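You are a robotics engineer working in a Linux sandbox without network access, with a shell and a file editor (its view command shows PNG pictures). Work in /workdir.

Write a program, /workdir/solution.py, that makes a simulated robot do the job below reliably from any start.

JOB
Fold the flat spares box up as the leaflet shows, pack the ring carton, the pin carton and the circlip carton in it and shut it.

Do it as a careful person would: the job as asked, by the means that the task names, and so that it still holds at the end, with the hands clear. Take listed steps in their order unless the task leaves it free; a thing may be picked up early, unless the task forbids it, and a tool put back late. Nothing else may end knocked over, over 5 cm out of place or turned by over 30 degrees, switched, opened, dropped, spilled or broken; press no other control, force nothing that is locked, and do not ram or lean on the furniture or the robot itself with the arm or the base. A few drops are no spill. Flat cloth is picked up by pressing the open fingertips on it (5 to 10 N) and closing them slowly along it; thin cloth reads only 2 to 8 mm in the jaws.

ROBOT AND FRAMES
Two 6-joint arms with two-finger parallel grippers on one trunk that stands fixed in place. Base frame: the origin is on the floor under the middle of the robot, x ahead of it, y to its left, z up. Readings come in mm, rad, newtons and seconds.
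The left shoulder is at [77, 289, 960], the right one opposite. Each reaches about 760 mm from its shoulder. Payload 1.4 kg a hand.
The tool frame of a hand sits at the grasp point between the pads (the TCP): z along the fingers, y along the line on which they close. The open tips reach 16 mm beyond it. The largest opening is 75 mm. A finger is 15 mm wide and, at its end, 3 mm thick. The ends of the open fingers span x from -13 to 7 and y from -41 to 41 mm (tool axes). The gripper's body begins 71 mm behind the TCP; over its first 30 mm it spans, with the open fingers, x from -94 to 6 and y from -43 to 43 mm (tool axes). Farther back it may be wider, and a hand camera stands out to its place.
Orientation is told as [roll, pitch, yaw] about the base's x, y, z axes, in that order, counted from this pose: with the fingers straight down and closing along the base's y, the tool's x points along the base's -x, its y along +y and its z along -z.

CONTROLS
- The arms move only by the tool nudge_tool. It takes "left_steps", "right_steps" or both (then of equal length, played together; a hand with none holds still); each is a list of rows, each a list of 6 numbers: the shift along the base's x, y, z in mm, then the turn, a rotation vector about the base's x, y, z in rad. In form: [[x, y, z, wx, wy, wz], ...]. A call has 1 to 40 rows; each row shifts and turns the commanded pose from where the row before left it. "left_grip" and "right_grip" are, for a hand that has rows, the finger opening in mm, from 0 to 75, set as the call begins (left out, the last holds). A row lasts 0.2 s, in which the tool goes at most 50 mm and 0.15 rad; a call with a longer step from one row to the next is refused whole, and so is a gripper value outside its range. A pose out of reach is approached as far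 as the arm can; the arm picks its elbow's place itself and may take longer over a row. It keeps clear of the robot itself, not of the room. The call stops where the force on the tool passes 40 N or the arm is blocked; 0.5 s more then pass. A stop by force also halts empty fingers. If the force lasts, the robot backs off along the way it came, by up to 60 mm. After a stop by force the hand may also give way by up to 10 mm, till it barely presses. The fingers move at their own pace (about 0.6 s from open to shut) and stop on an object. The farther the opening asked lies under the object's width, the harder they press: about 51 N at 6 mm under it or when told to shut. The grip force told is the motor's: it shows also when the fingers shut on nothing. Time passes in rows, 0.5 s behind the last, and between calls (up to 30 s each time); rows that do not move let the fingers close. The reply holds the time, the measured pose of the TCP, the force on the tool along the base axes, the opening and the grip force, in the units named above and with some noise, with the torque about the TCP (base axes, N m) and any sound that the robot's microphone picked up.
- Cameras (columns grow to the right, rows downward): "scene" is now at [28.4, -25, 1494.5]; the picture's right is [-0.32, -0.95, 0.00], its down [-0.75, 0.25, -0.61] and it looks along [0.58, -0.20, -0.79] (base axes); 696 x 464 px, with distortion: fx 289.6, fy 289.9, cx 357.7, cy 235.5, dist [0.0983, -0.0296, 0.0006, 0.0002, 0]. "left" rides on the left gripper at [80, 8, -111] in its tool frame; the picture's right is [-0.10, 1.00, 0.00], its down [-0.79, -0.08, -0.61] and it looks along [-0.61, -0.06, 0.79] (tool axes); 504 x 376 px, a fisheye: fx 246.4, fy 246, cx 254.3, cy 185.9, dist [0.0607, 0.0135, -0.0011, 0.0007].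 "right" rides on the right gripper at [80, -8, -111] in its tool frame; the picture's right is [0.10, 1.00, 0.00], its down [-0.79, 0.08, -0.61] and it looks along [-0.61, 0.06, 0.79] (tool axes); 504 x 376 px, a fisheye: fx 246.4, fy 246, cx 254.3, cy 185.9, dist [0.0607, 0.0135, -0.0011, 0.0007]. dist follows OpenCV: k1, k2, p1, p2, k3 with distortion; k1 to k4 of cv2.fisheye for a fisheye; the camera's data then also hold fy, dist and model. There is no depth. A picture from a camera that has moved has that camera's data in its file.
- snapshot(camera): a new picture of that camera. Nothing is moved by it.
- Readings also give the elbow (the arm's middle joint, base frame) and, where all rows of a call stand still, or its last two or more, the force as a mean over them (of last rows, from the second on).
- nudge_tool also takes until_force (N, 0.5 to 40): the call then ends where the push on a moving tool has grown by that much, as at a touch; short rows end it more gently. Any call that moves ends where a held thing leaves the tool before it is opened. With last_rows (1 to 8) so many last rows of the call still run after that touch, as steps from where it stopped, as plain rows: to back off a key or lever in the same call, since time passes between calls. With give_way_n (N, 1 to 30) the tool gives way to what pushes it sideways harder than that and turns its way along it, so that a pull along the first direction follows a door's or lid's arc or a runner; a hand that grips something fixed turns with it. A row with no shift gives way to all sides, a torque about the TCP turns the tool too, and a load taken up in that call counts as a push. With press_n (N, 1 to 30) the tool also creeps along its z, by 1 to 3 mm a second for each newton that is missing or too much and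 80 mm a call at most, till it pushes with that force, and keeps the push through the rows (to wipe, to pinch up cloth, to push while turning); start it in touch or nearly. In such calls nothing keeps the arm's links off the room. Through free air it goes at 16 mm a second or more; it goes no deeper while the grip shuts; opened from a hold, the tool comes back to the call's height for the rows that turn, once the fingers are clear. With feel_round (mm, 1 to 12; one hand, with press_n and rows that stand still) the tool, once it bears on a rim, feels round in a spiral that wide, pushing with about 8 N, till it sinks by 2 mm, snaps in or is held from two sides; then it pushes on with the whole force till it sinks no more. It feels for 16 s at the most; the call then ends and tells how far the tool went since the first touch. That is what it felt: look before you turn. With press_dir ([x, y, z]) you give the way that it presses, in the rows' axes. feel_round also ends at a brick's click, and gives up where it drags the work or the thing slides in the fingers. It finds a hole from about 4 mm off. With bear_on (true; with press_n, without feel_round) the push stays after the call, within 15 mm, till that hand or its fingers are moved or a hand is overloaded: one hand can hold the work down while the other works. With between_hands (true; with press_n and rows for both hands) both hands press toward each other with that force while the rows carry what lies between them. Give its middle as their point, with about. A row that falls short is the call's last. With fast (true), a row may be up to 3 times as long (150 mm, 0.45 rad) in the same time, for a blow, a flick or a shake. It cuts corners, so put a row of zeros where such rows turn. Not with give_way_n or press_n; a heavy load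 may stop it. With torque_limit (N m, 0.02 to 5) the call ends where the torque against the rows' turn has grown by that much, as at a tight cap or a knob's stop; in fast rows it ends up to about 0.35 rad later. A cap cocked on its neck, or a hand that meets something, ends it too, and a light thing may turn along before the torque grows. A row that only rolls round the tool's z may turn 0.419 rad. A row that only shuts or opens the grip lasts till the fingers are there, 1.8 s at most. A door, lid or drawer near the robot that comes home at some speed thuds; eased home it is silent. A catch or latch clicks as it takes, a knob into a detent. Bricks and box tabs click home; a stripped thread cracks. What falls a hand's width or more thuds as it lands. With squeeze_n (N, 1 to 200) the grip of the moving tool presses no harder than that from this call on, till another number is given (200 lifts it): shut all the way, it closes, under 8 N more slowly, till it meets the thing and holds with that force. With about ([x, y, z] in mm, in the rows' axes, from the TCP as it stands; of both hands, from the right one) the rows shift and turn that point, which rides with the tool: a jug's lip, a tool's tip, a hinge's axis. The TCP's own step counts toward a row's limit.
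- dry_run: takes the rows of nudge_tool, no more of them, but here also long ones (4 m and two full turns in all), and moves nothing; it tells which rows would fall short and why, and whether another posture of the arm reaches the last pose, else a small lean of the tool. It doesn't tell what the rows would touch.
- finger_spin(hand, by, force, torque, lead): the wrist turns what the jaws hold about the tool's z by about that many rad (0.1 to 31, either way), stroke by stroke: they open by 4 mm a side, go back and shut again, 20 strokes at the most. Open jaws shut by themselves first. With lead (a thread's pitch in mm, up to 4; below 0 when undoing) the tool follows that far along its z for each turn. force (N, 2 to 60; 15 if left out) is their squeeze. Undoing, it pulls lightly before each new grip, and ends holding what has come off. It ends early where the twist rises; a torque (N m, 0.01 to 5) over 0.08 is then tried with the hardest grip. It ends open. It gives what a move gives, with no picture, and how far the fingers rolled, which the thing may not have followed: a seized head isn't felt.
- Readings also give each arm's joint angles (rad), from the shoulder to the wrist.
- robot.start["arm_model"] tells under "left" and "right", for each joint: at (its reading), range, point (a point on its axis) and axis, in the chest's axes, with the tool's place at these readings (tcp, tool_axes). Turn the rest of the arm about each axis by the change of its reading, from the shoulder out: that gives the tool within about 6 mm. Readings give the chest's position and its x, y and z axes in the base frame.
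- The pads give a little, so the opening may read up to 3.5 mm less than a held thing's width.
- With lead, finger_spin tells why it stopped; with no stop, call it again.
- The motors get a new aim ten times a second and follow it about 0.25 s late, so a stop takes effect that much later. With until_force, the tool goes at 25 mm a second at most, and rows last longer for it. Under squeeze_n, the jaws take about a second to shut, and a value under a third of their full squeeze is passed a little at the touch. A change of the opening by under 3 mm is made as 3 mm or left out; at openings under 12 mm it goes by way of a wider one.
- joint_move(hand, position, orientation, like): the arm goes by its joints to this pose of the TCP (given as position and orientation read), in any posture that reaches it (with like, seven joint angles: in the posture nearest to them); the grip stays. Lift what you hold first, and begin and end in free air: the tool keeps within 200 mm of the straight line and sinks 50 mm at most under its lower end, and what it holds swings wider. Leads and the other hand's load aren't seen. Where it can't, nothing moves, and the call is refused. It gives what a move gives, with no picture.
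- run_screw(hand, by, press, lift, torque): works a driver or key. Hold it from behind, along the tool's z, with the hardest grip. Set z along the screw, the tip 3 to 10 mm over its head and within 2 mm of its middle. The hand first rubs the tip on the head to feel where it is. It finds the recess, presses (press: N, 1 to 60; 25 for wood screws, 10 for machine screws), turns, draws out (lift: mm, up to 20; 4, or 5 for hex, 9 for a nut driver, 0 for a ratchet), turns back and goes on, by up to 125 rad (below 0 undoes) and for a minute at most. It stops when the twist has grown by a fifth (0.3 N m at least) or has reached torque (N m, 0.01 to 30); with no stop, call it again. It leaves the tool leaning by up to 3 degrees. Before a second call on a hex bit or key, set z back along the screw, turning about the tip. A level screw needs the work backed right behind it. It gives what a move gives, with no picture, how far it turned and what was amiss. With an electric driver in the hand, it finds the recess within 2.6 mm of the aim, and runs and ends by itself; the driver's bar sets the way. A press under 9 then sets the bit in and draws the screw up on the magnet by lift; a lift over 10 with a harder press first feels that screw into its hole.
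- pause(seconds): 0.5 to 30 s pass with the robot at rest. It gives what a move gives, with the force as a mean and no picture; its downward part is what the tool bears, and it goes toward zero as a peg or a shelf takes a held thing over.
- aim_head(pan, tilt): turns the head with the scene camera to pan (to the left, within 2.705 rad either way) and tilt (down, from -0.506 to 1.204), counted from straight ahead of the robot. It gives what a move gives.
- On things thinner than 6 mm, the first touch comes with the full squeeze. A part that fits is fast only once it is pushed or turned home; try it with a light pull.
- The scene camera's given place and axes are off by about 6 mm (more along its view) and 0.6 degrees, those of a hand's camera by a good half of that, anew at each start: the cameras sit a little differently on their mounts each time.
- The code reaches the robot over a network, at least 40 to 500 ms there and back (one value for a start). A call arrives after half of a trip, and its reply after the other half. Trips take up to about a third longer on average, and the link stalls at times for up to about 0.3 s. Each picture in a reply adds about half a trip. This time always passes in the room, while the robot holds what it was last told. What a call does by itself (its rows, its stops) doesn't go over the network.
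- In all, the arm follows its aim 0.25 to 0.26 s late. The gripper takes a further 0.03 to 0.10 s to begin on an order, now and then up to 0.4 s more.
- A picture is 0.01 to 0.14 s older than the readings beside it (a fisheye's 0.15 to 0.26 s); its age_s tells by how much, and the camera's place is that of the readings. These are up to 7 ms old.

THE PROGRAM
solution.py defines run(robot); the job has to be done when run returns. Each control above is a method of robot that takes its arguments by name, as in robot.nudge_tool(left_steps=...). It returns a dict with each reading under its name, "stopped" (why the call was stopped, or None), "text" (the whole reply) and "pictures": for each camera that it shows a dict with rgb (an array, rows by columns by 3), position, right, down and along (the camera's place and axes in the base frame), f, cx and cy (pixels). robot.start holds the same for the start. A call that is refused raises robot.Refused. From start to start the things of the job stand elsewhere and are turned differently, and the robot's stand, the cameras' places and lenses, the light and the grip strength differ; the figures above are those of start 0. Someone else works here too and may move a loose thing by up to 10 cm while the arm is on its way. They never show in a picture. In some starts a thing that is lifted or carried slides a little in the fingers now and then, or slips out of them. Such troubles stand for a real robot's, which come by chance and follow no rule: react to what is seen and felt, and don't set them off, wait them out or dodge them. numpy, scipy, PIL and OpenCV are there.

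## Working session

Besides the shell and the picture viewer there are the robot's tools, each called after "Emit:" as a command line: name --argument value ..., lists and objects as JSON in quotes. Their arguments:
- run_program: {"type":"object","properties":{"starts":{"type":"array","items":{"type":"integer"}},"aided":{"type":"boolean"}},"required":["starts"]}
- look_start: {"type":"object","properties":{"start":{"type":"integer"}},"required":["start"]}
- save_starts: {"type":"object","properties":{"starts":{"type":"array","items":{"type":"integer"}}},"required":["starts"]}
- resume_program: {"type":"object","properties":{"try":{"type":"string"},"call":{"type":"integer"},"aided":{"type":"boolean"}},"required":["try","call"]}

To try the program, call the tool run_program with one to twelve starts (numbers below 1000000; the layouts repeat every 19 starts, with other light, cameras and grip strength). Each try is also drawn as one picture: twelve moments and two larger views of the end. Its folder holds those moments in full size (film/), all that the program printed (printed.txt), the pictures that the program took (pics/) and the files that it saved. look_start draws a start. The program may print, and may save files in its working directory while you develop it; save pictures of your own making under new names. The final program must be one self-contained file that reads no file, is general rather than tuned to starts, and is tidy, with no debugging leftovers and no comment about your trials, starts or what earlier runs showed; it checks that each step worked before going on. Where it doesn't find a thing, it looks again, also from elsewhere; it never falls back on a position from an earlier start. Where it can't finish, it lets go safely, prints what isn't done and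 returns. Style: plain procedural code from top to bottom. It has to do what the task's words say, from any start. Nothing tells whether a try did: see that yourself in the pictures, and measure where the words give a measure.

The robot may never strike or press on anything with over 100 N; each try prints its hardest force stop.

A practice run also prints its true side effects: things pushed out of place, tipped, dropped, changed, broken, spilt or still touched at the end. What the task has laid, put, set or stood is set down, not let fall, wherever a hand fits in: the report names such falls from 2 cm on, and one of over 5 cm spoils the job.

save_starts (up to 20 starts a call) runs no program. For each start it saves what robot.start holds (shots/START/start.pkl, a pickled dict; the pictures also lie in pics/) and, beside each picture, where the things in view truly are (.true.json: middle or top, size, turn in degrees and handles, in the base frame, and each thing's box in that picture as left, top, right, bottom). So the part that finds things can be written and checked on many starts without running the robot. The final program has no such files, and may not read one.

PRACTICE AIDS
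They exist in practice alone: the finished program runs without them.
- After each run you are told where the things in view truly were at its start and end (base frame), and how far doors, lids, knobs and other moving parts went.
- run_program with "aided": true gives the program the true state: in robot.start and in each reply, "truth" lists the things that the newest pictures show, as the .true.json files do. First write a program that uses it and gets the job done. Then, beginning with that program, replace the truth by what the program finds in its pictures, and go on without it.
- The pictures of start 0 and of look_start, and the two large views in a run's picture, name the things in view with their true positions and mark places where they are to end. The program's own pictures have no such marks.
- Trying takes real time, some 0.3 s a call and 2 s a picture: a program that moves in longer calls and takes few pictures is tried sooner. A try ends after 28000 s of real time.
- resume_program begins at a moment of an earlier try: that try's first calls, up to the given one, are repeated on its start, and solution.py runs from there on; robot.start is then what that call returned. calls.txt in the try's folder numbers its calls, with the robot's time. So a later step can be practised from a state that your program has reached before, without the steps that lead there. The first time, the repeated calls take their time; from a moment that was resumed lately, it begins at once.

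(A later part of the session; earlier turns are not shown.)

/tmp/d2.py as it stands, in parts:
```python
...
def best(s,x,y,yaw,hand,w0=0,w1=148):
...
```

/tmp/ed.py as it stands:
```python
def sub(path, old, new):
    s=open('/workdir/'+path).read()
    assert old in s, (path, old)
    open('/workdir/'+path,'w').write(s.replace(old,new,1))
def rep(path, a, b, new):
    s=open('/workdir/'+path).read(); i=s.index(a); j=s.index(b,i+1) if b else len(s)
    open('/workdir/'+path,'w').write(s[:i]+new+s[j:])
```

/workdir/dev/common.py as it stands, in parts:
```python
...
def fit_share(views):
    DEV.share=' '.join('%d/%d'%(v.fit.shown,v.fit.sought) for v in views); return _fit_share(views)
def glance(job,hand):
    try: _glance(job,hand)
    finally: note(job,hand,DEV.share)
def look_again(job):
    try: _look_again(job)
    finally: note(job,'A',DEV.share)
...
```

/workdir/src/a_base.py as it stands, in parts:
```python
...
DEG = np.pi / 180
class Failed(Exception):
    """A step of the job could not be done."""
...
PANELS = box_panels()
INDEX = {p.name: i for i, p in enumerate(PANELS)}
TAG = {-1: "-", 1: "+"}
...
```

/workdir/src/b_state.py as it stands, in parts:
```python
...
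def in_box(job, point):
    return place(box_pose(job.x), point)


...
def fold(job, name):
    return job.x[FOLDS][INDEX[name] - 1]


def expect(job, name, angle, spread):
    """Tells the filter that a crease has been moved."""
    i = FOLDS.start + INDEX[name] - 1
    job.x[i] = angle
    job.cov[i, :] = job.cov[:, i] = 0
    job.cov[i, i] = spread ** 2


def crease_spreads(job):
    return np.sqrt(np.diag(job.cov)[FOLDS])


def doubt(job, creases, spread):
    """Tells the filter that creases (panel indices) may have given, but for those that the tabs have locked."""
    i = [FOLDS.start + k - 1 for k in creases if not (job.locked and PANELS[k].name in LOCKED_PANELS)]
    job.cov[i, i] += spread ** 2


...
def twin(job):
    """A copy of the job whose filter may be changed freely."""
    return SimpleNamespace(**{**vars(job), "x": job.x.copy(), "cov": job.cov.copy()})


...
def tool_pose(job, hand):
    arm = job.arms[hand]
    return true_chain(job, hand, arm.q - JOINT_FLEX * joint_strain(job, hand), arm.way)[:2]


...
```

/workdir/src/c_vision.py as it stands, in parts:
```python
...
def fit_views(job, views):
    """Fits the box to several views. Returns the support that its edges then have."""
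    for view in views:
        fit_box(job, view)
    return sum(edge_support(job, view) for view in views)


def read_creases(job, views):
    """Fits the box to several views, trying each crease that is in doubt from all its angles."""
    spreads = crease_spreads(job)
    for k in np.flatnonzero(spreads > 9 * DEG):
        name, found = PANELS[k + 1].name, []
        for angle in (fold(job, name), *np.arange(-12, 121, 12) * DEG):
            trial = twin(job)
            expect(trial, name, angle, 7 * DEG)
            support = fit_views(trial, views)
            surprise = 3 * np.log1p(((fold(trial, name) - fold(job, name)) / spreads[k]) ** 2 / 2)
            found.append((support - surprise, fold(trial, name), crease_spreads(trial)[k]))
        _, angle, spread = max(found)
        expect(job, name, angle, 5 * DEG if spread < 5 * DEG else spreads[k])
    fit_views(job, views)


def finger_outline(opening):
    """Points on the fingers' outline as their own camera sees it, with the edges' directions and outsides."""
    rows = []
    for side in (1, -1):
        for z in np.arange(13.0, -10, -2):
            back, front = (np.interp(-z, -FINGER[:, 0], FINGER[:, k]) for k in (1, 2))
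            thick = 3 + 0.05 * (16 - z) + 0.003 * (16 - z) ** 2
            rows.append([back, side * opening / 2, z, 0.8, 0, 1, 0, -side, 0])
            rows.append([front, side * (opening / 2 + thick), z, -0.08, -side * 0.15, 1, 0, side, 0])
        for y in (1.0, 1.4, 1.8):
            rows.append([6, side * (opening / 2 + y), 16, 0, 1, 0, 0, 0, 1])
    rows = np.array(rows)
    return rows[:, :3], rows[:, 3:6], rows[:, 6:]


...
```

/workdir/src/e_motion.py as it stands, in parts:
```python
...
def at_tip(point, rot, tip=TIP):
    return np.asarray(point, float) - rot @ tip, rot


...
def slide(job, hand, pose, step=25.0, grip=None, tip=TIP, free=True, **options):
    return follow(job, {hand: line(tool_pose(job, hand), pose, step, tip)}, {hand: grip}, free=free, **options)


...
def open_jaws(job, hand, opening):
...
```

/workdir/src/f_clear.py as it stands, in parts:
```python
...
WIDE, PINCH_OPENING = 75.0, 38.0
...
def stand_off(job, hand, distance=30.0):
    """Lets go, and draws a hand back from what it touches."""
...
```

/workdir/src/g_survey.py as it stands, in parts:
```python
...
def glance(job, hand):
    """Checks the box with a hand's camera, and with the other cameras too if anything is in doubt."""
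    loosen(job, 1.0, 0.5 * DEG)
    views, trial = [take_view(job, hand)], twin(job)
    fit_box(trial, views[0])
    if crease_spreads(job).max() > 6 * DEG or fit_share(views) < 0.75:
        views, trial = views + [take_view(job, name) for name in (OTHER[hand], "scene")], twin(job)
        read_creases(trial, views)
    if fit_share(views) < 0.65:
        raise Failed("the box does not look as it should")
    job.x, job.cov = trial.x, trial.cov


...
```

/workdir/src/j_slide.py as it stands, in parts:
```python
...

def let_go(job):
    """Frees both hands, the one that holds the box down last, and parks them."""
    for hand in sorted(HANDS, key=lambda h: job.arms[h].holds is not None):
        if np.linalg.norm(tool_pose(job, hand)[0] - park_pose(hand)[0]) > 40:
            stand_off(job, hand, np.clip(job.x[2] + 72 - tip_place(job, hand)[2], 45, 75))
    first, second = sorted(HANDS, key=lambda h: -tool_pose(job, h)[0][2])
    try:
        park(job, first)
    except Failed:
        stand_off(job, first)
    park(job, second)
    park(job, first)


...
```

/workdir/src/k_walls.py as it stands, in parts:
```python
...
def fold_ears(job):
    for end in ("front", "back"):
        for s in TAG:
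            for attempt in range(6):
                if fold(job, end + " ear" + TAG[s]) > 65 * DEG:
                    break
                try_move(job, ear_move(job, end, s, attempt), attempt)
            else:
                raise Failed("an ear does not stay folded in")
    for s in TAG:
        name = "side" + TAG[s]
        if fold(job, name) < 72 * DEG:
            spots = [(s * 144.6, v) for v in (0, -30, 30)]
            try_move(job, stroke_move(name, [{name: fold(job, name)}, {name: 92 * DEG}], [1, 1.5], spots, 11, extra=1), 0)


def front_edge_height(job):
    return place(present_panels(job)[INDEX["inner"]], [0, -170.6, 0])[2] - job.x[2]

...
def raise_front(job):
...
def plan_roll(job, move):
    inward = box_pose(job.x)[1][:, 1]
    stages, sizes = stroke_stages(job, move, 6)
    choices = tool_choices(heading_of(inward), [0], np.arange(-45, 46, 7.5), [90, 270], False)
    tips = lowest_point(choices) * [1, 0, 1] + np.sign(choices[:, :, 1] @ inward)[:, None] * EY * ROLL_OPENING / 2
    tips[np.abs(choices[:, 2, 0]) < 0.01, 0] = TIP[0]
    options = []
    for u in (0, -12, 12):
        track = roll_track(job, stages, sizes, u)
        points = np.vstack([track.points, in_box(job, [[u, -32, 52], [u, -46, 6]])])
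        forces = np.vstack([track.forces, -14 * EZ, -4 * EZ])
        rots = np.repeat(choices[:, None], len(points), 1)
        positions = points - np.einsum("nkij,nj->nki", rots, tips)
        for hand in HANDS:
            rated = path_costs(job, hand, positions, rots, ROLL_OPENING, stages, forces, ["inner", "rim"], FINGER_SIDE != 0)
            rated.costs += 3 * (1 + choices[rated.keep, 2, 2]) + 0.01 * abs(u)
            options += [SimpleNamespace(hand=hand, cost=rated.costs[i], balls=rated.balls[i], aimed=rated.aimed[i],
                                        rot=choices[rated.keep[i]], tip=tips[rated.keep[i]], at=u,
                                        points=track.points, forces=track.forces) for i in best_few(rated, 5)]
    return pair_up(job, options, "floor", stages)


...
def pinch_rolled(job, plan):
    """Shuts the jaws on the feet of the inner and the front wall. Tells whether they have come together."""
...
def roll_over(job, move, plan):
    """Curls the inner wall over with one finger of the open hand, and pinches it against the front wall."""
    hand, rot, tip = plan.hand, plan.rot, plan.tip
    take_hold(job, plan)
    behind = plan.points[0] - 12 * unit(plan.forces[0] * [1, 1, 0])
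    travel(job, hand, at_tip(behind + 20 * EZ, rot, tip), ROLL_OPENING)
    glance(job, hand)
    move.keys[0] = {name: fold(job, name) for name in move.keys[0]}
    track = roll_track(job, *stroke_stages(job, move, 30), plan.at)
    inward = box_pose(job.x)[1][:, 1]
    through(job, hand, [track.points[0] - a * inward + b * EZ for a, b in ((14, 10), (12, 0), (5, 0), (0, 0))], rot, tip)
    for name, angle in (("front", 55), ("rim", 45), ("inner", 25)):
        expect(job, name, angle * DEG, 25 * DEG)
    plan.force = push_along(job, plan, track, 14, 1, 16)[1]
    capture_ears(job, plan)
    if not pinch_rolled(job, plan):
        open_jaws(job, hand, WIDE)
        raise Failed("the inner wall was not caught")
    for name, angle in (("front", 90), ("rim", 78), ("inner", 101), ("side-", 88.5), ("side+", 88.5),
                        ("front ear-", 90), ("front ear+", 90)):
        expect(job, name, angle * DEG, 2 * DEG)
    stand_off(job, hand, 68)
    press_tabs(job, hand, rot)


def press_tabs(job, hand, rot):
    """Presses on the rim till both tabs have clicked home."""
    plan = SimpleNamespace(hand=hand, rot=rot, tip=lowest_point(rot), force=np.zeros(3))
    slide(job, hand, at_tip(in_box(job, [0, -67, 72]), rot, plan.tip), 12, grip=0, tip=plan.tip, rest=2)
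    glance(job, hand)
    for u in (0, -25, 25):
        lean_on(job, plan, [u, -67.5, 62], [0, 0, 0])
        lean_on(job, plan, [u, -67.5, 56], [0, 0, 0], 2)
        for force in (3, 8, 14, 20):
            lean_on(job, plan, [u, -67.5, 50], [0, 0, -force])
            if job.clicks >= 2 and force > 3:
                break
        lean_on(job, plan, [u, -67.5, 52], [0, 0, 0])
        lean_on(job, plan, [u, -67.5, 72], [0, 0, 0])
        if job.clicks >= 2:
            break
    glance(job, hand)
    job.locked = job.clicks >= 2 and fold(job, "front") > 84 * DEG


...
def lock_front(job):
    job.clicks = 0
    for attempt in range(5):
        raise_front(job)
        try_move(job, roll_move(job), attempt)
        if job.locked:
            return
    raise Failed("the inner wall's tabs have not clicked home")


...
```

```bash
cd /workdir && python3 - <<'E'
exec(open('/workdir/dev/ed.py').read())
sub('src/k_walls.py','''    for name, angle in (("front", 55), ("rim", 45), ("inner", 25)):
        expect(job, name, angle * DEG, 25 * DEG)
''','''    expect(job, "front", 55 * DEG, 25 * DEG)
    expect_curl(job, 50 * DEG, 35 * DEG)
    doubt(job, [INDEX[name] for name in ("side-", "side+", "front ear-", "front ear+")], 10 * DEG)
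''')
sub('src/k_walls.py','''    if not pinch_rolled(job, plan):
        open_jaws(job, hand, WIDE)
        raise Failed("the inner wall was not caught")
''','''    caught = pinch_rolled(job, plan)
    open_jaws(job, hand, PINCH_OPENING if caught else WIDE)
    if not caught:
        raise Failed("the inner wall was not caught")
''')
sub('src/k_walls.py','''    stand_off(job, hand, 68)
    press_tabs(job, hand, rot)
''','''    position = tool_pose(job, hand)[0]
    slide(job, hand, (position + rot[:, 2] * 62 / rot[2, 2], rot), 12)
    press_tabs(job, hand, rot)
''')
sub('src/k_walls.py','''    slide(job, hand, at_tip(in_box(job, [0, -67, 72]), rot, plan.tip), 12, grip=0, tip=plan.tip, rest=2)
    glance(job, hand)
''','''    slide(job, hand, at_tip(in_box(job, [0, -67, 72]), rot, plan.tip), 12, grip=0, tip=plan.tip, rest=2)
    glance(job, hand)
''')
sub('src/k_walls.py','''                raise Failed("an ear does not stay folded in")
    for s in TAG:
        name = "side" + TAG[s]
        if fold(job, name) < 72 * DEG:
''','''                raise Failed("an ear does not stay folded in")
    square_sides(job, 72 * DEG)


def square_sides(job, least):
    """Pushes the side walls upright if they lean out."""
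    for s in TAG:
        name = "side" + TAG[s]
        if fold(job, name) < least:
''')
sub('src/k_walls.py','''    for attempt in range(5):
        raise_front(job)
''','''    for attempt in range(6):
        square_sides(job, 66 * DEG)
        raise_front(job)
''')
sub('src/k_walls.py','rated.costs += 3 * (1 + choices[rated.keep, 2, 2])','rated.costs += 5 * (1 + choices[rated.keep, 2, 2])')
sub('src/b_state.py','''def crease_spreads(job):''','''def expect_curl(job, angle, spread):
    """Tells the filter the angle between the front and the inner wall, which the rim's two creases share."""
    share = np.interp(angle, [0, 60 * DEG, np.pi], [0, 52 * DEG, 78 * DEG])
    expect(job, "rim", share, spread)
    expect(job, "inner", angle - share, 4 * DEG)


def crease_spreads(job):''')
rep('src/c_vision.py','def read_creases','def finger_outline','''def read_crease(job, views, name):
    """Tries a crease from all its angles, and keeps the one that the views bear out best."""
    k, curl, found = INDEX[name] - 1, name == "rim", []

    def angle_of(state):
        return fold(state, name) + curl * fold(state, "inner")

    def suppose(state, angle, spread):
        return expect_curl(state, angle, spread) if curl else expect(state, name, angle, spread)

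    before = crease_spreads(job)[k]
    for angle in (angle_of(job), *np.arange(-12, 181 if curl else 121, 12) * DEG):
        trial = twin(job)
        suppose(trial, angle, 7 * DEG)
        support = fit_views(trial, views)
        surprise = 3 * np.log1p(((angle_of(trial) - angle_of(job)) / before) ** 2 / 2)
        found.append((support - surprise, angle_of(trial), crease_spreads(trial)[k]))
    _, angle, spread = max(found)
    suppose(job, angle, 5 * DEG if spread < 5 * DEG else before)


def read_creases(job, views):
    """Fits the box to several views, searching for each crease that is in doubt."""
    for k in np.flatnonzero(crease_spreads(job) > 9 * DEG):
        if PANELS[k + 1].name != "inner":
            read_crease(job, views, PANELS[k + 1].name)
    fit_views(job, views)


''')
sub('src/j_slide.py','''        let_go(job)
        doubt(job, PANELS[INDEX[move.panel]].line, 20 * DEG)
        look_again(job)
''','''        let_go(job)
        doubt(job, PANELS[INDEX[move.panel]].line, 20 * DEG)
        shaken = 1 + np.flatnonzero(crease_spreads(job) > 9 * DEG)
        look_again(job)
        doubt(job, shaken, 12 * DEG)
        look_again(job)
''')
E
grep -n "def fold\b\|def fold(" -A3 src/b_state.py; sed -n '/^def doubt/,/^def loosen/p' src/b_state.py; grep -n "PINCH_OPENING =" src/*.py; grep -n "WIDE" src/f_clear.py | head -3; sed -n 1,30p src/z_dev.py
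```

```text
72:def fold(job, name):
73-    return job.x[FOLDS][INDEX[name] - 1]
74-
75-
def doubt(job, creases, spread):
    """Tells the filter that creases (panel indices) may have given, but for those that the tabs have locked."""
    i = [FOLDS.start + k - 1 for k in creases if not (job.locked and PANELS[k].name in LOCKED_PANELS)]
    job.cov[i, i] += spread ** 2


def loosen(job, shift=0.0, folds=0.0):
src/f_clear.py:20:WIDE, PINCH_OPENING = 75.0, 38.0
20:WIDE, PINCH_OPENING = 75.0, 38.0
199:        open_jaws(job, hand, min(max(PINCH_OPENING, arm.opening + 12), WIDE))
# ---------------------------------------------------------------- DEV HARNESS
import pickle, copy, base64, time, traceback
np.set_printoptions(precision=1, suppress=True, linewidth=200)
DEV = SimpleNamespace(calls=0, log=[], truth={}, views=[], moved=True, step='')


_out = open('out.txt', 'w')
_print = print


def print(*a, **k):
    _print(*a, file=_out, flush=True)


class Proxy:
    def __init__(self, robot):
        self._r = robot
        self.start = robot.start
        self.Refused = robot.Refused

    def __getattr__(self, name):
        f = getattr(self._r, name)

        def call(**kw):
            DEV.calls += 1
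            r = f(**kw)
            if name == 'snapshot' and DEV.moved:
                DEV.truth = {}
            DEV.moved = name != 'snapshot'
            for t in r.get('truth', []) or []:
```

```bash
cd /workdir && python3 - <<'E'
exec(open('/workdir/dev/ed.py').read())
sub('src/k_walls.py','''    position = tool_pose(job, hand)[0]
    slide(job, hand, (position + rot[:, 2] * 62 / rot[2, 2], rot), 12)
''','''    stand_off(job, hand, 68)
''')
sub('src/j_slide.py','''        shaken = 1 + np.flatnonzero(crease_spreads(job) > 9 * DEG)
        look_again(job)
        doubt(job, shaken, 12 * DEG)
        look_again(job)
''','''        look_again(job)
''')
sub('src/g_survey.py','''    read_creases(trial, views)
    if fit_share(views[:1]) > 0.85:
''','''    read_creases(trial, views)
    doubt(trial, 1 + np.flatnonzero(crease_spreads(job) > 9 * DEG), 12 * DEG)
    read_creases(trial, views)
    if fit_share(views[:1]) > 0.85:
''')
E
./build.py roll 090_start41 274; cat src/n_shut.py src/l_lid.py
```

```text
resume 090_start41 call 274
# ---------------------------------------------------------------- shutting the lid

TUCK_LID = 64 * DEG  # the lid's angle at which the flap is pushed over the front wall


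def lid_track(job, u, bases, count, every=1):
    """Tool poses (candidate, stage) in which the open hand's front finger brings the lid up and over till it is ajar."""
    back, lid = fold(job, "back") / DEG, fold(job, "lid") / DEG
    # Rows: back wall, lid and the hand's pitch in degrees, the finger's depth past the lid's edge, and its push.
    rows = np.array([(back, lid, -45, 22, 0.8), (88, max(24, lid), -36, 55, 1.5), (90, max(52, lid + 3), -34, 64, 1.5)])
    table = between(rows, np.interp(np.linspace(*rows[[0, 2], :2].sum(1), count), rows[:, :2].sum(1), range(3)))
    stages = [folded(job, dict(back=row[0] * DEG, lid=row[1] * DEG)) for row in table]
    box = box_pose(job.x)[1]
    turns = table[:, 2:3] * DEG * box[:, 0]
    rots = turn(turns) @ bases[:, None]
    points = claw_points(WIDE, [-np.sign(bases[0, :, 1] @ box[:, 1])])[::every]
    lids = [poses[INDEX["lid"]] for poses in stages]
    positions = [touch_positions(rots[:, k], points, place(lid, [u, 252.6, 0]), lid[1][:, 1], lid[1][:, 2], table[k, 3])[0]
                 for k, lid in enumerate(lids)]
    normals = np.array([lid[1][:, 2] for lid in lids])
    return SimpleNamespace(stages=stages, points=np.stack(positions, 1), rots=rots, turns=turns, normals=normals,
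                           forces=table[:, 4:] * normals, steering=0.08)


def lid_stop(job, position, rot, angle):
    """The tool's position, in line with position, at which its rear finger stands just behind the back wall
    and its front finger holds the lid down to angle."""
    box = box_pose(job.x)
    claws = turned(box[1].T @ rot, claw_points(WIDE))
    front = claws[:, 1] < np.median(claws[:, 1])
    v = WALL_V + 5 - claws[~front, 1].min()
    out = np.array([0, np.cos(angle), np.sin(angle)])
    height = (HALF_CARD - ((claws[front] + [0, v - WALL_V, -WALL_H]) @ out).min()) / out[2]
    return place(box, [local(box, position)[0], v, height])


def tuck_track(job, u):
    """The track on which a fingertip pushes the flap upright."""
    back, lid, flap = (fold(job, name) for name in ("back", "lid", "flap"))
    stages = [folded(job, dict(flap=angle)) for angle in np.linspace(flap, 1.5 * np.pi - back - lid, 12)]
    inward = box_pose(job.x)[1][:, 1]
    points = np.array([place(poses[INDEX["flap"]], [u, 292, -HALF_CARD]) for poses in stages]) - 8 * EZ
    return SimpleNamespace(points=np.vstack([points, points[-1] + 6 * inward]), normals=np.tile(inward, (13, 1)),
                           forces=np.outer([*np.linspace(1, 3.5, 12), 4], inward), steering=0.08)


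def tuck_choices(job, hand):
    inward = box_pose(job.x)[1][:, 1]
    rots = tool_choices(heading_of(inward), [15], np.arange(-36, 37, 12), [90, 270])
    tips = TIP + 2.5 * np.sign(rots[:, :, 1] @ inward)[:, None] * EY
    us = np.repeat([-20, 0, 20], len(rots))
    rots, tips = np.tile(rots, (3, 1, 1)), np.tile(tips, (3, 1))
    points = in_box(job, us[:, None, None] * EX + [[0, -100, 76], [0, -56, 62]])
    stages = [folded(job, dict(back=np.pi / 2, lid=TUCK_LID, flap=flap * DEG)) for flap in (57, 115)]
    rated = path_costs(job, hand, points - np.einsum("nij,nj->ni", rots, tips)[:, None], np.repeat(rots[:, None], 2, 1),
                       0, stages, 4 * inward, ("flap", "lid", *FRONT_PANELS), FINGER_SIDE != 0)
    rated.rots, rated.tips, rated.us = rots[rated.keep], tips[rated.keep], us[rated.keep]
    rated.costs += 1 + rated.rots[:, 2, 2] + 0.005 * np.abs(rated.us)
    return rated


def plan_shut(job, move):
    tucks, options = {hand: tuck_choices(job, hand) for hand in HANDS}, []
    touched = ["lid", "flap", "back", "back ear-", "back ear+"]
    for u, twist in grid_points([-30, 0, 30], [90, 270], [0])[:, :2]:
        bases = tool_choices(box_heading(job, -EY), [0], np.arange(-30, 31, 10), [twist])
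        track = lid_track(job, u, bases, 7, 3)
        start = track.points[:, :1] - 35 * track.rots[:, :1, :, 2] - 8 * track.normals[0]
        stops = [[lid_stop(job, position, rot, angle) for angle in (TUCK_LID, np.pi / 2)]
                 for position, rot in zip(track.points[:, -1], track.rots[:, -1])]
        positions, rots = np.concatenate([start, track.points, stops], 1), track.rots[:, [0, *range(7), 6, 6]]
        forces = np.vstack([np.zeros(3), track.forces, -2 * EZ, -6 * EZ])
        for hand in HANDS:
            rated = path_costs(job, hand, positions, rots, WIDE, track.stages[:1] + track.stages, forces, touched,
                               FINGER_SIDE != 0)
            rated.costs += 3 * (1 + bases[rated.keep, 2, 2]) + 0.003 * abs(u)
            tuck = tucks[OTHER[hand]]
            for i in best_few(rated, 6) if len(tuck.keep) else ():
                costs = (tuck.costs + crowding(arms_gap(tuck.balls, rated.balls[i, -2:]).min(1), 16, 40)
                         + crowding(arms_gap(tuck.aimed, rated.aimed[i, -2:]).min(1), 14, 30))
                k = costs.argmin()
                pusher = SimpleNamespace(hand=OTHER[hand], rot=tuck.rots[k], tip=tuck.tips[k], at=tuck.us[k])
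                options.append(SimpleNamespace(hand=hand, cost=rated.costs[i] + costs[k], balls=rated.balls[i, :-2],
                                               aimed=rated.aimed[i, :-2], rot=bases[rated.keep[i]], tip=np.zeros(3), at=u,
                                               points=track.points[0], forces=track.forces, pusher=pusher))
    return pair_up(job, options, "rim", track.stages)


def bring_lid_over(job, plan):
    hand = plan.hand
    track = lid_track(job, plan.at, plan.rot[None], 20)
    rot = track.rots[0, 0]
    travel(job, hand, (track.points[0, 0] - 35 * rot[:, 2] - 8 * track.normals[0], rot), WIDE)
    glance(job, hand)
    track = lid_track(job, plan.at, plan.rot[None], 20)
    track.points = track.points[0]
    slide(job, hand, (track.points[0] - 6 * track.normals[0], track.rots[0, 0]), 8)
    expect(job, "back", 70 * DEG, 15 * DEG)
    expect(job, "lid", 40 * DEG, 15 * DEG)
    if push_along(job, plan, track, 30, 1, 25)[0] < 17:
        raise Failed("the lid did not come over")
    plan.rot = track.rots[0, -1]
    expect(job, "back", 88 * DEG, 2 * DEG)
    expect(job, "lid", 52 * DEG, 5 * DEG)


def lower_lid(job, plan, angle, force):
    here = tool_pose(job, plan.hand)[0]
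    goal = lid_stop(job, here, plan.rot, angle)
    if here[2] > goal[2] + 1:
        down = np.tile(-EZ, (4, 1))
        points = np.linspace([*goal[:2], here[2]], goal, 4)
        push_along(job, plan, SimpleNamespace(points=points, normals=down, forces=force * down, steering=0.05), 12, 4, 15)
    expect(job, "lid", angle, 4 * DEG)


def draw_back(job, hand, offsets):
    """Takes a hand off the box through offsets in the box frame."""
    position, rot = tool_pose(job, hand)
    job.arms[hand].holds = None
    through(job, hand, position + np.array(offsets) @ box_pose(job.x)[1].T, rot, np.zeros(3), free=True)


def tuck_flap(job, plan):
    """While one hand holds the lid ajar, the other pushes the flap upright and keeps it so till it is in the box."""
    pusher, holder = plan.pusher, job.arms[plan.hand]
    draw_back(job, pusher.hand, [(0, 0, 0), (0, -2, 3), (0, -14, 8), (0, -28, 16), (0, -40, 24)])
    travel(job, pusher.hand, at_tip(in_box(job, [pusher.at, -100, 76]), pusher.rot, pusher.tip))
    lower_lid(job, plan, TUCK_LID, 1.6)
    glance(job, pusher.hand)
    track = tuck_track(job, pusher.at)
    slide(job, pusher.hand, at_tip(track.points[0] - 5 * track.normals[0], pusher.rot, pusher.tip), 8, tip=pusher.tip)
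    holder.holds, holder.hold_aim = np.zeros(3), holder.aim.copy()
    pusher.force = push_along(job, pusher, track, 9, 1.5, 12)[1]
    holder.holds = None
    reach = box_tip(job, pusher)[1]
    if reach < -60:
        raise Failed("the flap did not go over the front wall")
    for angle, back in ((70, 2.5), (75, 4.25), (80, 5.5)):
        lean_on(job, pusher, [pusher.at, reach - back, 56], [0, 3.5, 0], 2)
        lower_lid(job, plan, angle * DEG, 4)
    draw_back(job, pusher.hand, [(0, -1, 0), (0, -5, 3), (0, -14, 10), (0, -25, 25)])


def shut_lid(job, move, plan):
    take_hold(job, plan)
    bring_lid_over(job, plan)
    tuck_flap(job, plan)
    lower_lid(job, plan, 92 * DEG, 5)
    wait(job, 3)
    draw_back(job, plan.hand, [(0, min(up, 10), up) for up in (1, 3, 5, 8, 11, 14, 18, 22, 35, 50)])
    for name, angle in (("back", 88), ("lid", 93), ("flap", 86)):
        expect(job, name, angle * DEG, 20 * DEG)
    loosen(job, 6)
    glance(job, plan.pusher.hand)


def shut_box(job):
    move = SimpleNamespace(planner=plan_shut, player=shut_lid, liked=FLAT_STANDS + WING_STANDS, fair=3.5, panel="flap")
    for attempt in range(4):
        try_move(job, move, attempt)
        if fold(job, "back") + fold(job, "lid") > 172 * DEG:
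            return
    raise Failed("the lid does not stay shut")


# ---------------------------------------------------------------- the job

STEPS = [("finding the flat box", survey),
         ("standing the side walls up", raise_sides),
         ("folding the ears in", fold_ears),
         ("raising the front wall", raise_front),
         ("rolling the inner wall over till its tabs click", lock_front),
         ("squaring the back ears", square_back_ears),
         ("raising the back wall", raise_back),
         ("folding the lid's wings and flap", fold_wings),
         ("packing the cartons", pack_cartons),
         ("shutting the lid", shut_box)]


def run(robot):
    job = new_job(robot)
    for k, (_, step) in enumerate(STEPS):
        try:
            step(job)
        except (Failed, robot.Refused) as trouble:
            print(f"Stopped, as {trouble}. Not done: {'; '.join(what for what, _ in STEPS[k:])}.")
            break
    else:
        print("The box is folded, packed and shut.")
    try:
        let_go(job)
    except (Failed, robot.Refused) as trouble:
        print(f"The hands are not both clear, as {trouble}.")
# ---------------------------------------------------------------- back wall, wings and flap

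WING_STANDS = [(435, 45, 32), (440, 110, 45)]
ANY_GRIP = [(slant, up) for slant in (-30, -15, 0, 15, 30) for up in (1, -1)]


def grip_frames(spot, grips):
    """Tool poses in a panel's frame whose fingertips reach over its far edge to spot.

    Each grip is a slant (degrees) and the sign of the tool's y along the panel's normal.
    """
    ways = [(-spin(2, slant * DEG) @ EY, up * EZ) for slant, up in grips]
    rots = np.array([np.column_stack([np.cross(up, way), up, way]) for way, up in ways])
    return np.array([*spot, 0]) - rots @ TIP, rots


def grip_path(stages, name, frames):
    """Tool poses (candidate, stage) that ride with a panel."""
    poses = [stage[INDEX[name]] for stage in stages]
    return np.stack([place(pose, frames[0]) for pose in poses], 1), np.stack([pose[1] @ frames[1] for pose in poses], 1)


def bending_wrench(job, poses, name, spot):
    """Force and moment at a spot of a panel that hold the creases between it and the floor at their angles."""
    point = place(poses[INDEX[name]], [*spot, 0])
    rows, moments = [], []
    for k in PANELS[INDEX[name]].line:
        panel, rest = PANELS[k], job.x[FOLDS][k - 1]
        axis = poses[k][1] @ panel.axis
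        rows.append(np.r_[np.cross(axis, point - place(poses[k], panel.point)), 150 * axis])
        strain = (crease_angle(poses, k) - rest) / max(13 * DEG, 0.9 * rest)
        moments.append(crease_moment(panel.name) * np.clip(strain, -1, 1))
    return np.linalg.lstsq(np.array(rows), moments, rcond=0.02)[0] * [1, 1, 1, 150, 150, 150]


def key_stages(job, keys, count):
    return stroke_stages(job, SimpleNamespace(keys=keys, pushes=np.zeros(len(keys))), count)[0]


def plan_grip(job, move):
    """Each of the move's ways lists crease angles: it is held at the last but one and let go at the last."""
    options = []
    for keys in move.ways:
        stages = key_stages(job, keys[:-1], 7) + [folded(job, keys[-1])]
        stages = stages[:1] + stages + stages[-1:]
        for spot in move.spots:
            frames = grip_frames(spot, move.grips)
            positions, rots = grip_path(stages, move.panel, frames)
            positions[:, [0, -1]] -= move.approach * rots[..., 2][:, [0, -1]]
            wrenches = np.array([bending_wrench(job, poses, move.panel, spot) for poses in stages])
            wrenches[-2:] = 0
            for hand in HANDS:
                rated = path_costs(job, hand, positions, rots, 3, stages, wrenches, move.touched, FINGER_SIDE != 0)
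                options += [SimpleNamespace(hand=hand, cost=rated.costs[i] + 1 + rots[k, :, 2, 2].max(),
                                            balls=rated.balls[i], aimed=rated.aimed[i], rot=rots[k, 0], at=spot,
                                            frame=(frames[0][k:k + 1], frames[1][k:k + 1]), keys=list(keys),
                                            points=positions[k] + rots[k] @ TIP, forces=wrenches[:, :3])
                            for i, k in enumerate(rated.keep)]
    return pair_up(job, options, move.support, stages)


def riding_path(move, plan, stages):
    positions, rots = grip_path(stages, move.panel, plan.frame)
    return positions[0], rots[0]


def turn_gripped(job, move, plan):
    """Shuts the jaws on a panel, turns it, holds it till its creases have set, turns it back and lets go."""
    hand = plan.hand
    stages = key_stages(job, plan.keys[:-1], 30)
    path = riding_path(move, plan, stages)
    wrenches = np.array([bending_wrench(job, poses, move.panel, plan.at) for poses in stages])
    job.arms[hand].gripping = True
    follow(job, {hand: (path[0][:1], path[1][:1])}, {hand: 0}, rest=8, squeeze_n=45)
    if not 0.7 < job.arms[hand].opening < 7:
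        raise Failed(f"the {hand} hand missed the card")
    if follow(job, {hand: path}, pushes={hand: wrenches}) or job.arms[hand].opening < 0.7:
        raise Failed(f"the {hand} hand lost the card")
    for name, (angle, spread) in move.resting.items():
        expect(job, name, angle * DEG, spread * DEG)
    wait(job, 3)
    path = riding_path(move, plan, key_stages(job, plan.keys[-2:], 12))
    follow(job, {hand: path}, pushes={hand: np.linspace(0.8, 0, 12)[:, None] * wrenches[-1]})
    open_jaws(job, hand, 26)
    position, rot = tool_pose(job, hand)
    slide(job, hand, (position - (move.approach + 5) * rot[:, 2], rot), 12)
    glance(job, hand)


def grip_and_turn(job, move, plan):
    hand = plan.hand
    take_hold(job, plan)
    position, rot = (a[0] for a in riding_path(move, plan, [present_panels(job)]))
    travel(job, hand, (position - move.approach * rot[:, 2], rot), 45)
    glance(job, hand)
    plan.keys[0] = {name: fold(job, name) for name in plan.keys[0]}
    pose = tuple(a[0] for a in riding_path(move, plan, [present_panels(job)]))
    slide(job, hand, pose, 10)
    settle(job, hand, pose)
    turn_gripped(job, move, plan)


def scoop_path(job, move, plan):
    """Tool positions by which the lower finger gets under the raised lid and lifts it into the jaws."""
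    stages = key_stages(job, [{name: fold(job, name) for name in plan.keys[0]}, plan.keys[0]], 12)
    edge = np.array([place(poses[INDEX["flap"]], [plan.at[0], 292, 0]) for poses in stages])
    end, rot = (a[0] for a in riding_path(move, plan, stages[-1:]))
    normal, steps = stages[-1][INDEX["lid"]][1][:, 2], np.arange(12)
    return (end + edge - edge[-1] + np.outer(np.interp(steps, [0, 2, 8, 11], [8, 22, 22, 0]), normal)
            - np.outer(np.interp(steps, [0, 3, 9], [34, 34, 0]), rot[:, 2])), rot, normal


def scoop_and_turn(job, move, plan):
    hand = plan.hand
    take_hold(job, plan)
    path, rot, normal = scoop_path(job, move, plan)
    travel(job, hand, (path[0] - 40 * rot[:, 2], rot), 48)
    glance(job, hand)
    path, rot, normal = scoop_path(job, move, plan)
    slide(job, hand, (path[0], rot), 12)
    through(job, hand, path[1:10], rot, np.zeros(3), np.outer(np.minimum(np.arange(9) / 3, 1), 0.9 * normal))
    turn_gripped(job, move, plan)


def angles_of(names, *rows):
    return [{name: angle * DEG for name, angle in zip(names, row)} for row in rows]


def lid_edge_move(job):
    return lift_move("lid", "flap", [(u, 292) for u in (0, -40, 40)], 40, {"back": 7 * DEG, "flap": 4 * DEG}, 45)


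def back_move(job):
    ways = [angles_of(("back", "lid"), (max(10, fold(job, "back") / DEG), 42), (50, 32), (88, lid), (51, lid))
            for lid in (12, 4)]
    return SimpleNamespace(planner=plan_grip, player=scoop_and_turn, liked=FLAT_STANDS, fair=4.0, support="floor",
                           panel="lid", ways=ways, spots=[(u, 234) for u in (-40, 0, 40)], grips=ANY_GRIP,
                           touched=["lid", "flap"], approach=20, resting={"back": (44, 12), "lid": (17, 12)})


def raise_back(job):
    for attempt in range(8):
        if fold(job, "back") > 33 * DEG:
            return
        low = place(present_panels(job)[INDEX["flap"]], [0, 292, 0])[2] < job.x[2] + 32
        try_move(job, lid_edge_move(job) if low else back_move(job), max(attempt - 1, 0))
    raise Failed("the back wall does not come up")


def wing_move(job, s):
    name = "wing" + TAG[s]
    back, now = fold(job, "back") / DEG, fold(job, name) / DEG
    ways = [angles_of(("back", name), (back, now), (back + more, now + 40), (back + more, 157), (back + more, 91))
            for more in (0, -15, 15)]
    resting = {name: (89, 3), "back": (back, 12), "lid": (fold(job, "lid") / DEG, 6), "flap": (-8, 7)}
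    return SimpleNamespace(planner=plan_grip, player=grip_and_turn, liked=WING_STANDS, fair=3.5, support="front",
                           panel=name, ways=ways, spots=[(s * 122, 220)], grips=[(-s * a, -s) for a in (0, 10, 20, 30)],
                           touched=[name, "lid", "~flap"], approach=45, resting=resting)


def flap_move(job):
    names = ("back", "lid", "flap")
    ways = [angles_of(names, [fold(job, name) / DEG for name in names], (back, 14, 102), (back, 14, 60))
            for back in (25, 15)]
    return SimpleNamespace(planner=plan_grip, player=grip_and_turn, liked=WING_STANDS + FLAT_STANDS, fair=4.0,
                           support="front", panel="flap", ways=ways, spots=[(u, 272) for u in (-20, 0, 20)],
                           grips=ANY_GRIP, touched=["flap"], approach=45,
                           resting={"flap": (57, 4), "back": (20, 14), "lid": (13, 7)})


def fold_wings(job):
    for s in TAG:
        for attempt in range(5):
            if fold(job, "wing" + TAG[s]) > (81 if attempt < 3 else 76) * DEG:
                break
            try_move(job, wing_move(job, s), attempt)
        else:
            raise Failed("a wing of the lid does not stay folded in")
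    for attempt in range(5):
        if fold(job, "flap") > 43 * DEG:
            return
        try_move(job, flap_move(job), attempt)
    raise Failed("the lid's flap does not stay folded in")
```

Emit:
resume_program --try "090_start41" --call 274 --aided true

```text
start 41: the program ran to its end; ended at 828 s after 54 calls; force stops 0; side effects: none; picture: runs/093_start41/film.png
truly, at the start (base frame, mm): flat spares box middle [465.0, 247.0, 741.0], turned -160.0 degrees; ring carton middle [431.0, -119.0, 749.0], turned -96.0 degrees; flat spares box inside top [466.0, 245.0, 743.0], turned -160.0 degrees; pin carton middle [531.0, -169.0, 750.0], turned 56.0 degrees; circlip carton middle [362.0, -14.0, 749.0], turned 164.0 degrees; flat spares box right side middle [352.0, 205.0, 741.0], turned to 0.0 degrees (shut 90.0, open 0.0); flat spares box right front ear middle [318.0, 297.0, 741.0], turned to -0.0 degrees (shut 90.0, open 0.0); flat spares box front wall middle [432.0, 337.0, 741.0], turned to -0.0 degrees (shut 90.0, open 0.0); flat spares box right back ear middle [385.0, 116.0, 741.0], turned to 0.0 degrees (shut 90.0, open 0.0); flat spares box wall top middle [422.0, 363.0, 741.0], turned to -0.0 degrees (shut 90.0, open 0.0); flat spares box inner wall middle [413.0, 388.0, 741.0], turned to 0.0 degrees (shut 90.0, open 0.0); flat spares box back wall middle [498.0, 157.0, 741.0], turned to -0.0 degrees (shut 90.0, open 0.0); flat spares box left side middle [578.0, 289.0, 741.0], turned to 0.0 degrees (shut 90.0, open 0.0); flat spares box right lid wing middle [427.0, 31.0, 741.0], turned to 0.0 degrees (shut 90.0, open 0.0); flat spares box left front ear middle [544.0, 380.0, 741.0], turned to -0.0 degrees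 (shut 90.0, open 0.0); flat spares box lid middle [530.0, 72.0, 741.0], turned to 0.0 degrees (shut 90.0, open 0.0)
truly, at the end (base frame, mm): flat spares box middle [446.0, 193.0, 742.0], turned -8.0 degrees; ring carton middle [431.0, -119.0, 749.0], turned -96.0 degrees; flat spares box inside top [446.0, 194.0, 743.0], turned -8.0 degrees; pin carton middle [531.0, -169.0, 750.0], turned 56.0 degrees; circlip carton middle [362.0, -14.0, 749.0], turned 164.0 degrees; flat spares box left back ear middle [387.0, 277.0, 766.0], turned to 75.3 degrees (shut 90.0, open 0.0); flat spares box left lid wing middle [364.0, 396.0, 742.0], turned to 0.1 degrees (shut 90.0, open 0.0); flat spares box left side middle [350.0, 207.0, 766.0], turned to 88.7 degrees (shut 90.0, open 0.0); flat spares box lid middle [473.0, 377.0, 741.0], turned to 0.0 degrees (shut 90.0, open 0.0); flat spares box back wall middle [460.0, 287.0, 741.0], turned to -0.0 degrees (shut 90.0, open 0.0); flat spares box lid flap middle [485.0, 462.0, 742.0], turned to 0.1 degrees (shut 90.0, open 0.0); flat spares box right back ear middle [526.0, 255.0, 766.0], turned to 79.5 degrees (shut 90.0, open 0.0); flat spares box left front ear middle [369.0, 135.0, 766.0], turned to 89.6 degrees (shut 90.0, open 0.0); flat spares box wall top middle [436.0, 125.0, 790.0], turned to 80.7 degrees (shut 90.0, open 0.0); flat spares box inner wall middle [437.0, 129.0, 767.0], turned to 98.3 degrees (shut 90.0, open 0.0); flat spares box front wall middle [436.0, 122.0, 766.0], turned to 89.5 degrees (shut 90.0, open 0.0)
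truly, parts that move: flat spares box right side turns from 90 (shut) to 0 (open) degrees: 0 at the start, 0 to 134.2 on the way, 88.7 at the end; flat spares box right front ear turns from 90 (shut) to 0 (open) degrees: -0 at the start, -0.3 to 130.6 on the way, 89.6 at the end; flat spares box front wall turns from 90 (shut) to 0 (open) degrees: -0 at the start, -0 to 99.9 on the way, 89.5 at the end; flat spares box right back ear turns from 90 (shut) to 0 (open) degrees: 0 at the start, -0.3 to 137.4 on the way, 79.5 at the end; flat spares box wall top turns from 90 (shut) to 0 (open) degrees: -0 at the start, -0 to 98.4 on the way, 80.7 at the end; flat spares box inner wall turns from 90 (shut) to 0 (open) degrees: 0 at the start, -1.4 to 109.2 on the way, 98.3 at the end; flat spares box back wall turns from 90 (shut) to 0 (open) degrees: -0 at the start, -1 to -0 on the way, -0 at the end; flat spares box left side turns from 90 (shut) to 0 (open) degrees: 0 at the start, 0 to 134.5 on the way, 88.7 at the end
```

```bash
cd /workdir && ./p "" 150 | head -30
```

```text
== 093_start41
--- lock_front at call 274, clock 705
 274 >> roll inner: r 1.7/2.1 at -12 z [ 61.  -0. -79.] hold [ 0. 40.] [0. 0. 0.] var 0.0 1s
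 276 r 70/84 box 448 192 y-8 (-9 +4 +1) s- 71/76 fe- 71/74 be- 75 s+ 74 fe+ 75 be+ 80 fr 36 rim 11
       pushed 96% 5.8 N  fe- 130 s+ 71 fe+ 130 fr 100 rim 49 in 13
       lean [-12. -39.  67.] [0, 0.7, -1.2] at [-10.8 -37.4  70.1]  fe- 116 fe+ 116 fr 97 rim 43 in 7
       lean [-12. -37.  60.] [0, 0, -6] at [ -9.9 -40.9  61.8]  fe- 121 fe+ 121 rim 49
       lean [-12. -39.  53.] [0, -2.5, -14] at [-10.  -40.3  59.5]  fe- 125 fe+ 126 rim 53 in 10
       lean [-12.  -39.   66.3] [0, 0.7, -1.2] at [ -9.3 -42.   65.8]  s- 76 fe- 111 s+ 76 fe+ 111 fr 94 in 6
       lean [-12.  -37.   56.3] [0, 0, -6] at [-12.7 -38.   59.2]  s- 80 fe- 114 s+ 80 fe+ 114 rim 60 in 10
       lean [-12. -39.  53.] [0, np.float64(-2.760639467588636), -14] at [-11.1 -38.4  57.2]  rim 63
       lean [-12.  -39.   62.8] [0, 0.7, -1.2] at [-10.5 -40.   62.8]  s- 83 fe- 102 s+ 83 fe+ 102 fr 92 in 6
       lean [-12.  -37.   52.8] [0, 0, -6] at [-13.  -39.5  56. ]  in 15
       lean [-12.  -39.   49.8] [0, np.float64(-3.215448042453411), -14] at [-13.3 -43.1  25.4]  s- 90 fe- 92 s+ 90 fe+ 92 rim 98 in 43
       lean [-12. -46.   4.] [0, -4, -5] at [-20.7 -46.3   2.1]  fr 89 rim 95 in 64
       lean [-12. -46.   3.] [0, -4, -4] at [-20.3 -46.2   1.7] 
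 317 r 52/52 box 447 192 y-8 (-8 +4 +0) rim 77 in 102
       lean [  0.  -67.5  62. ] [0, 0, 0] at [  0.  -66.2  57.1] 
       lean [  0.  -67.5  56. ] [0, 0, 0] at [  0.1 -66.6  57.9] 
       lean [  0.  -67.5  50. ] [0, 0, -3] at [ -3.3 -68.7  50.8] 
   [321] heard: click, click
       lean [  0.  -67.5  50. ] [0, 0, -8] at [ -2.8 -67.3  50.4]  rim 81 in 98
       lean [  0.  -67.5  52. ] [0, 0, 0] at [ -1.9 -68.4  50.9] 
       lean [  0.  -67.5  72. ] [0, 0, 0] at [  1.4 -69.2  69.3] 
 324 r 51/52 box 447 192 y-8 (-7 +4 +0)
--- end at call 324, clock 813
```

```bash
cd /workdir && for s in 45 56 48; do grep -v '^$' runs/090_start$s/out.txt | sed -n '/--- shut_box/,$p' | grep -v "^  File\|^    \S\|Traceback" | cut -c1-190; echo; done; for s in 46 52 47 43 51; do grep -v '^$' runs/090_start$s/out.txt | sed -n '/--- shut_box/,$p' | grep ">>\|!!" | cut -c1-140;  done
```

```text
--- shut_box at call 572, clock 1315
 572 >> shut flap: l 0.6/2.3 at 30.0 z [   0.   -0. -100.] hold [-50. -69.] [ 41.  56. -72.] var 0.0 0s
 574 r 184/207 box 497 79 y37 (+8 +1 +0)
 583 l 16/18 143/180 198/216 box 497 79 y37 (+7 -2 +0)
       pushed 100% 0.5 N  bk 90 lid 53
       pushed 100% 5.7 N  lid 77
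 600 r 62/80 box 497 79 y37 (+6 -2 +0)
       pushed 42% 4.8 N  flp 69
 607 !! the flap did not go over the front wall 
 617 A 204/219 box 480 110 y32 (+6 -1 +0) be- 89 bk 51 lid 46 flp 54
 617 >> slide l at [-50. -68.  24.] from [486. 109.  32.] to [470. 105.  45.]
 619 l 119/126 box 480 110 y32 (+7 -1 +1)
 627 l 118/125 box 462 109 y43 (+9 -2 +0)
 627 >> shut flap: l 0.5/2.1 at 0.0 z [ 17.  -0. -98.] hold [-50. -69.] [ 41.  56. -72.] var 0.5 1s
 630 r 177/191 box 462 109 y43 (+10 +0 +1)
 637 l 65/74 box 462 109 y43 (+9 -1 +0)
       pushed 100% 2.9 N  be- 94 be+ 93 bk 84 lid 65 w+ 87
 644 !! the right hand cannot reach where it is needed 
 652 A 227/245 box 463 109 y43 (+7 -1 +0) be- 89 be+ 90 bk 51 lid 46
 652 >> shut flap: l 0.8/3.3 at 30.0 z [   0.   -0. -100.] hold [-50. -69.] [ 41.  56. -72.] var 1.0 0s
 654 r 180/196 box 463 109 y43 (+8 +0 +0)
 661 l 62/68 box 463 109 y43 (+8 -1 +0)
       pushed 98% 2.9 N  be+ 99 bk 83 lid 61
 667 !! the right hand cannot reach where it is needed 
 675 A 229/246 box 463 110 y43 (+7 -1 -0) be+ 89 bk 51 lid 46
 675 >> slide r at [-50. -68.  24.] from [470. 109.  43.] to [470.  45.  30.]
 677 r 100/109 box 463 110 y43 (+8 -1 +0)
 687 r 99/110 89/93 136/142 box 460 47 y30 (+7 -2 +1)
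 687 >> shut flap: l 1.1/2.1 at -30.0 z [-17.  -0. -98.] hold [-25. -69.] [ 21.  60. -77.] var 1.5 1s
 691 r 170/185 87/90 202/218 box 460 47 y30 (+7 -1 +1)
 695 l 59/62 box 460 47 y30 (+7 -2 +1) rim 84/79 in 95/100
       pushed 98% 3.2 N  be+ 105 rim 87 in 92 bk 83 lid 62 w+ 96
 701 !! the right hand cannot reach where it is needed 
 709 A 212/222 box 460 47 y30 (+6 -1 +1) be+ 90 bk 51 lid 46 w+ 90/85
 709 !! the lid does not stay shut 
<run_path>.Failed: the lid does not stay shut
--- fail at call 709, clock 1584

--- shut_box at call 640, clock 1356
 640 >> slide l at [-50. -68.  24.] from [426.  58.  29.] to [395.  45.   8.]
 643 l 102/106 box 430 58 y29 (-4 -1 +0)
 651 l 109/134 box 401 37 y7 (-2 +0 -0)
 651 >> shut flap: l 2.6/3.2 at 30.0 z [ 50.  -0. -87.] hold [-50. -69.] [  0.  62. -79.] var 0.0 1s
 654 r 152/168 box 401 37 y7 (-4 +2 -0)
 662 !! the box does not look as it should 
 662 l 25/57 38/140 182/188 box 401 37 y7 (-4 +2 -0)
 670 A 202/208 box 401 37 y7 (-3 +0 -0)
 670 >> shut flap: l 1.9/2.6 at 0.0 z [ 34.  -0. -94.] hold [-50. -69.] [  0.  62. -79.] var 0.5 0s
 672 r 165/180 box 401 37 y7 (-4 +1 -0)
 676 l 41/54 box 401 38 y7 (-3 -0 -1)
   [678] stopped in row 3 (left hand): the force on the tool passed its limit at 40 N (the readings are from after the stop); the commanded pose is now the measured one
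 678 !! the left hand was stopped at the box 
 686 A 205/208 box 401 39 y6 (-3 -1 +1)
 686 >> shut flap: l 2.6/3.4 at 30.0 z [ 50.  -0. -87.] hold [  0. -69.] [  0.  62. -79.] var 1.0 0s
 688 r 141/150 box 401 39 y6 (-3 +0 +1)
 695 l 46/58 box 401 39 y6 (-3 -2 +1)
       pushed 100% 1.5 N  rim 84 in 96 bk 91 lid 57
       pushed 100% 1.6 N  lid 69
 708 r 72/74 box 402 37 y6 (-4 -0 +0)
       pushed 85% 5.8 N  flp 83
       pushed 45% 5.2 N 
       pushed 44% 8.1 N  be- 89 be+ 89 bk 86 lid 78 flp 66
       pushed 100% 4.0 N  lid 86 flp 50
       pushed 44% 9.4 N  lid 89 flp 24
 742 !! the box does not look as it should  bk 78 lid 59 flp 38
 742 r 66/104 36/64 28/85 box 427 41 y-4 (-29 -4 +10) bk 78/88 lid 59/93MISS flp 38/86MISS
 752 A 174/234 box 427 41 y-4 (-1 +26 +180) bk 52/56 lid 54/118MISS flp 38/18MISS w+ 87/77
--- end at call 752, clock 1572

--- shut_box at call 677, clock 1344
 677 !! the hands cannot get at the box 
 683 A 215/247 box 424 61 y83 (+2 +2 +1) lid 12/5
 683 !! the hands cannot get at the box 
 687 A 212/247 box 424 61 y83 (+2 +2 +1) lid 12/5
 687 !! the hands cannot get at the box 
 691 A 245/270 box 424 61 y83 (+1 +1 +0) w- 88/128MISS
 691 !! the hands cannot get at the box 
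 695 A 242/271 box 424 61 y83 (+1 +2 +0) w- 88/130MISS
 695 !! the lid does not stay shut 
<run_path>.Failed: the lid does not stay shut
--- fail at call 695, clock 1429

 583 >> slide r at [-50. -68.  24.] from [418.  -5.  24.] to [410.  45.  -0.]
 593 >> shut flap: l 0.0/0.7 at 0.0 z [   0.   -0. -100.] hold [-50. -69.] [  0.  62. -79.] var 0.0 1s
 579 >> shut flap: l 0.0/0.7 at 0.0 z [   0.   -0. -100.] hold [-50. -69.] [  0.  62. -79.] var 0.0 0s
 568 >> shut flap: l 1.1/1.7 at 30.0 z [-34.  -0. -94.] hold [-50. -69.] [ 21.  60. -77.] var 0.0 0s
 714 >> shut flap: l 0.8/1.4 at 30.0 z [ 34.  -0. -94.] hold [-50. -69.] [ 21.  60. -77.] var 0.0 0s
 673 >> slide l at [-50. -68.  24.] from [467. 108.  39.] to [440.  45.  30.]
 684 >> shut flap: l 0.9/1.6 at 30.0 z [-34.  -0. -94.] hold [-50. -69.] [ 21.  60. -77.] var 0.0 1s
```

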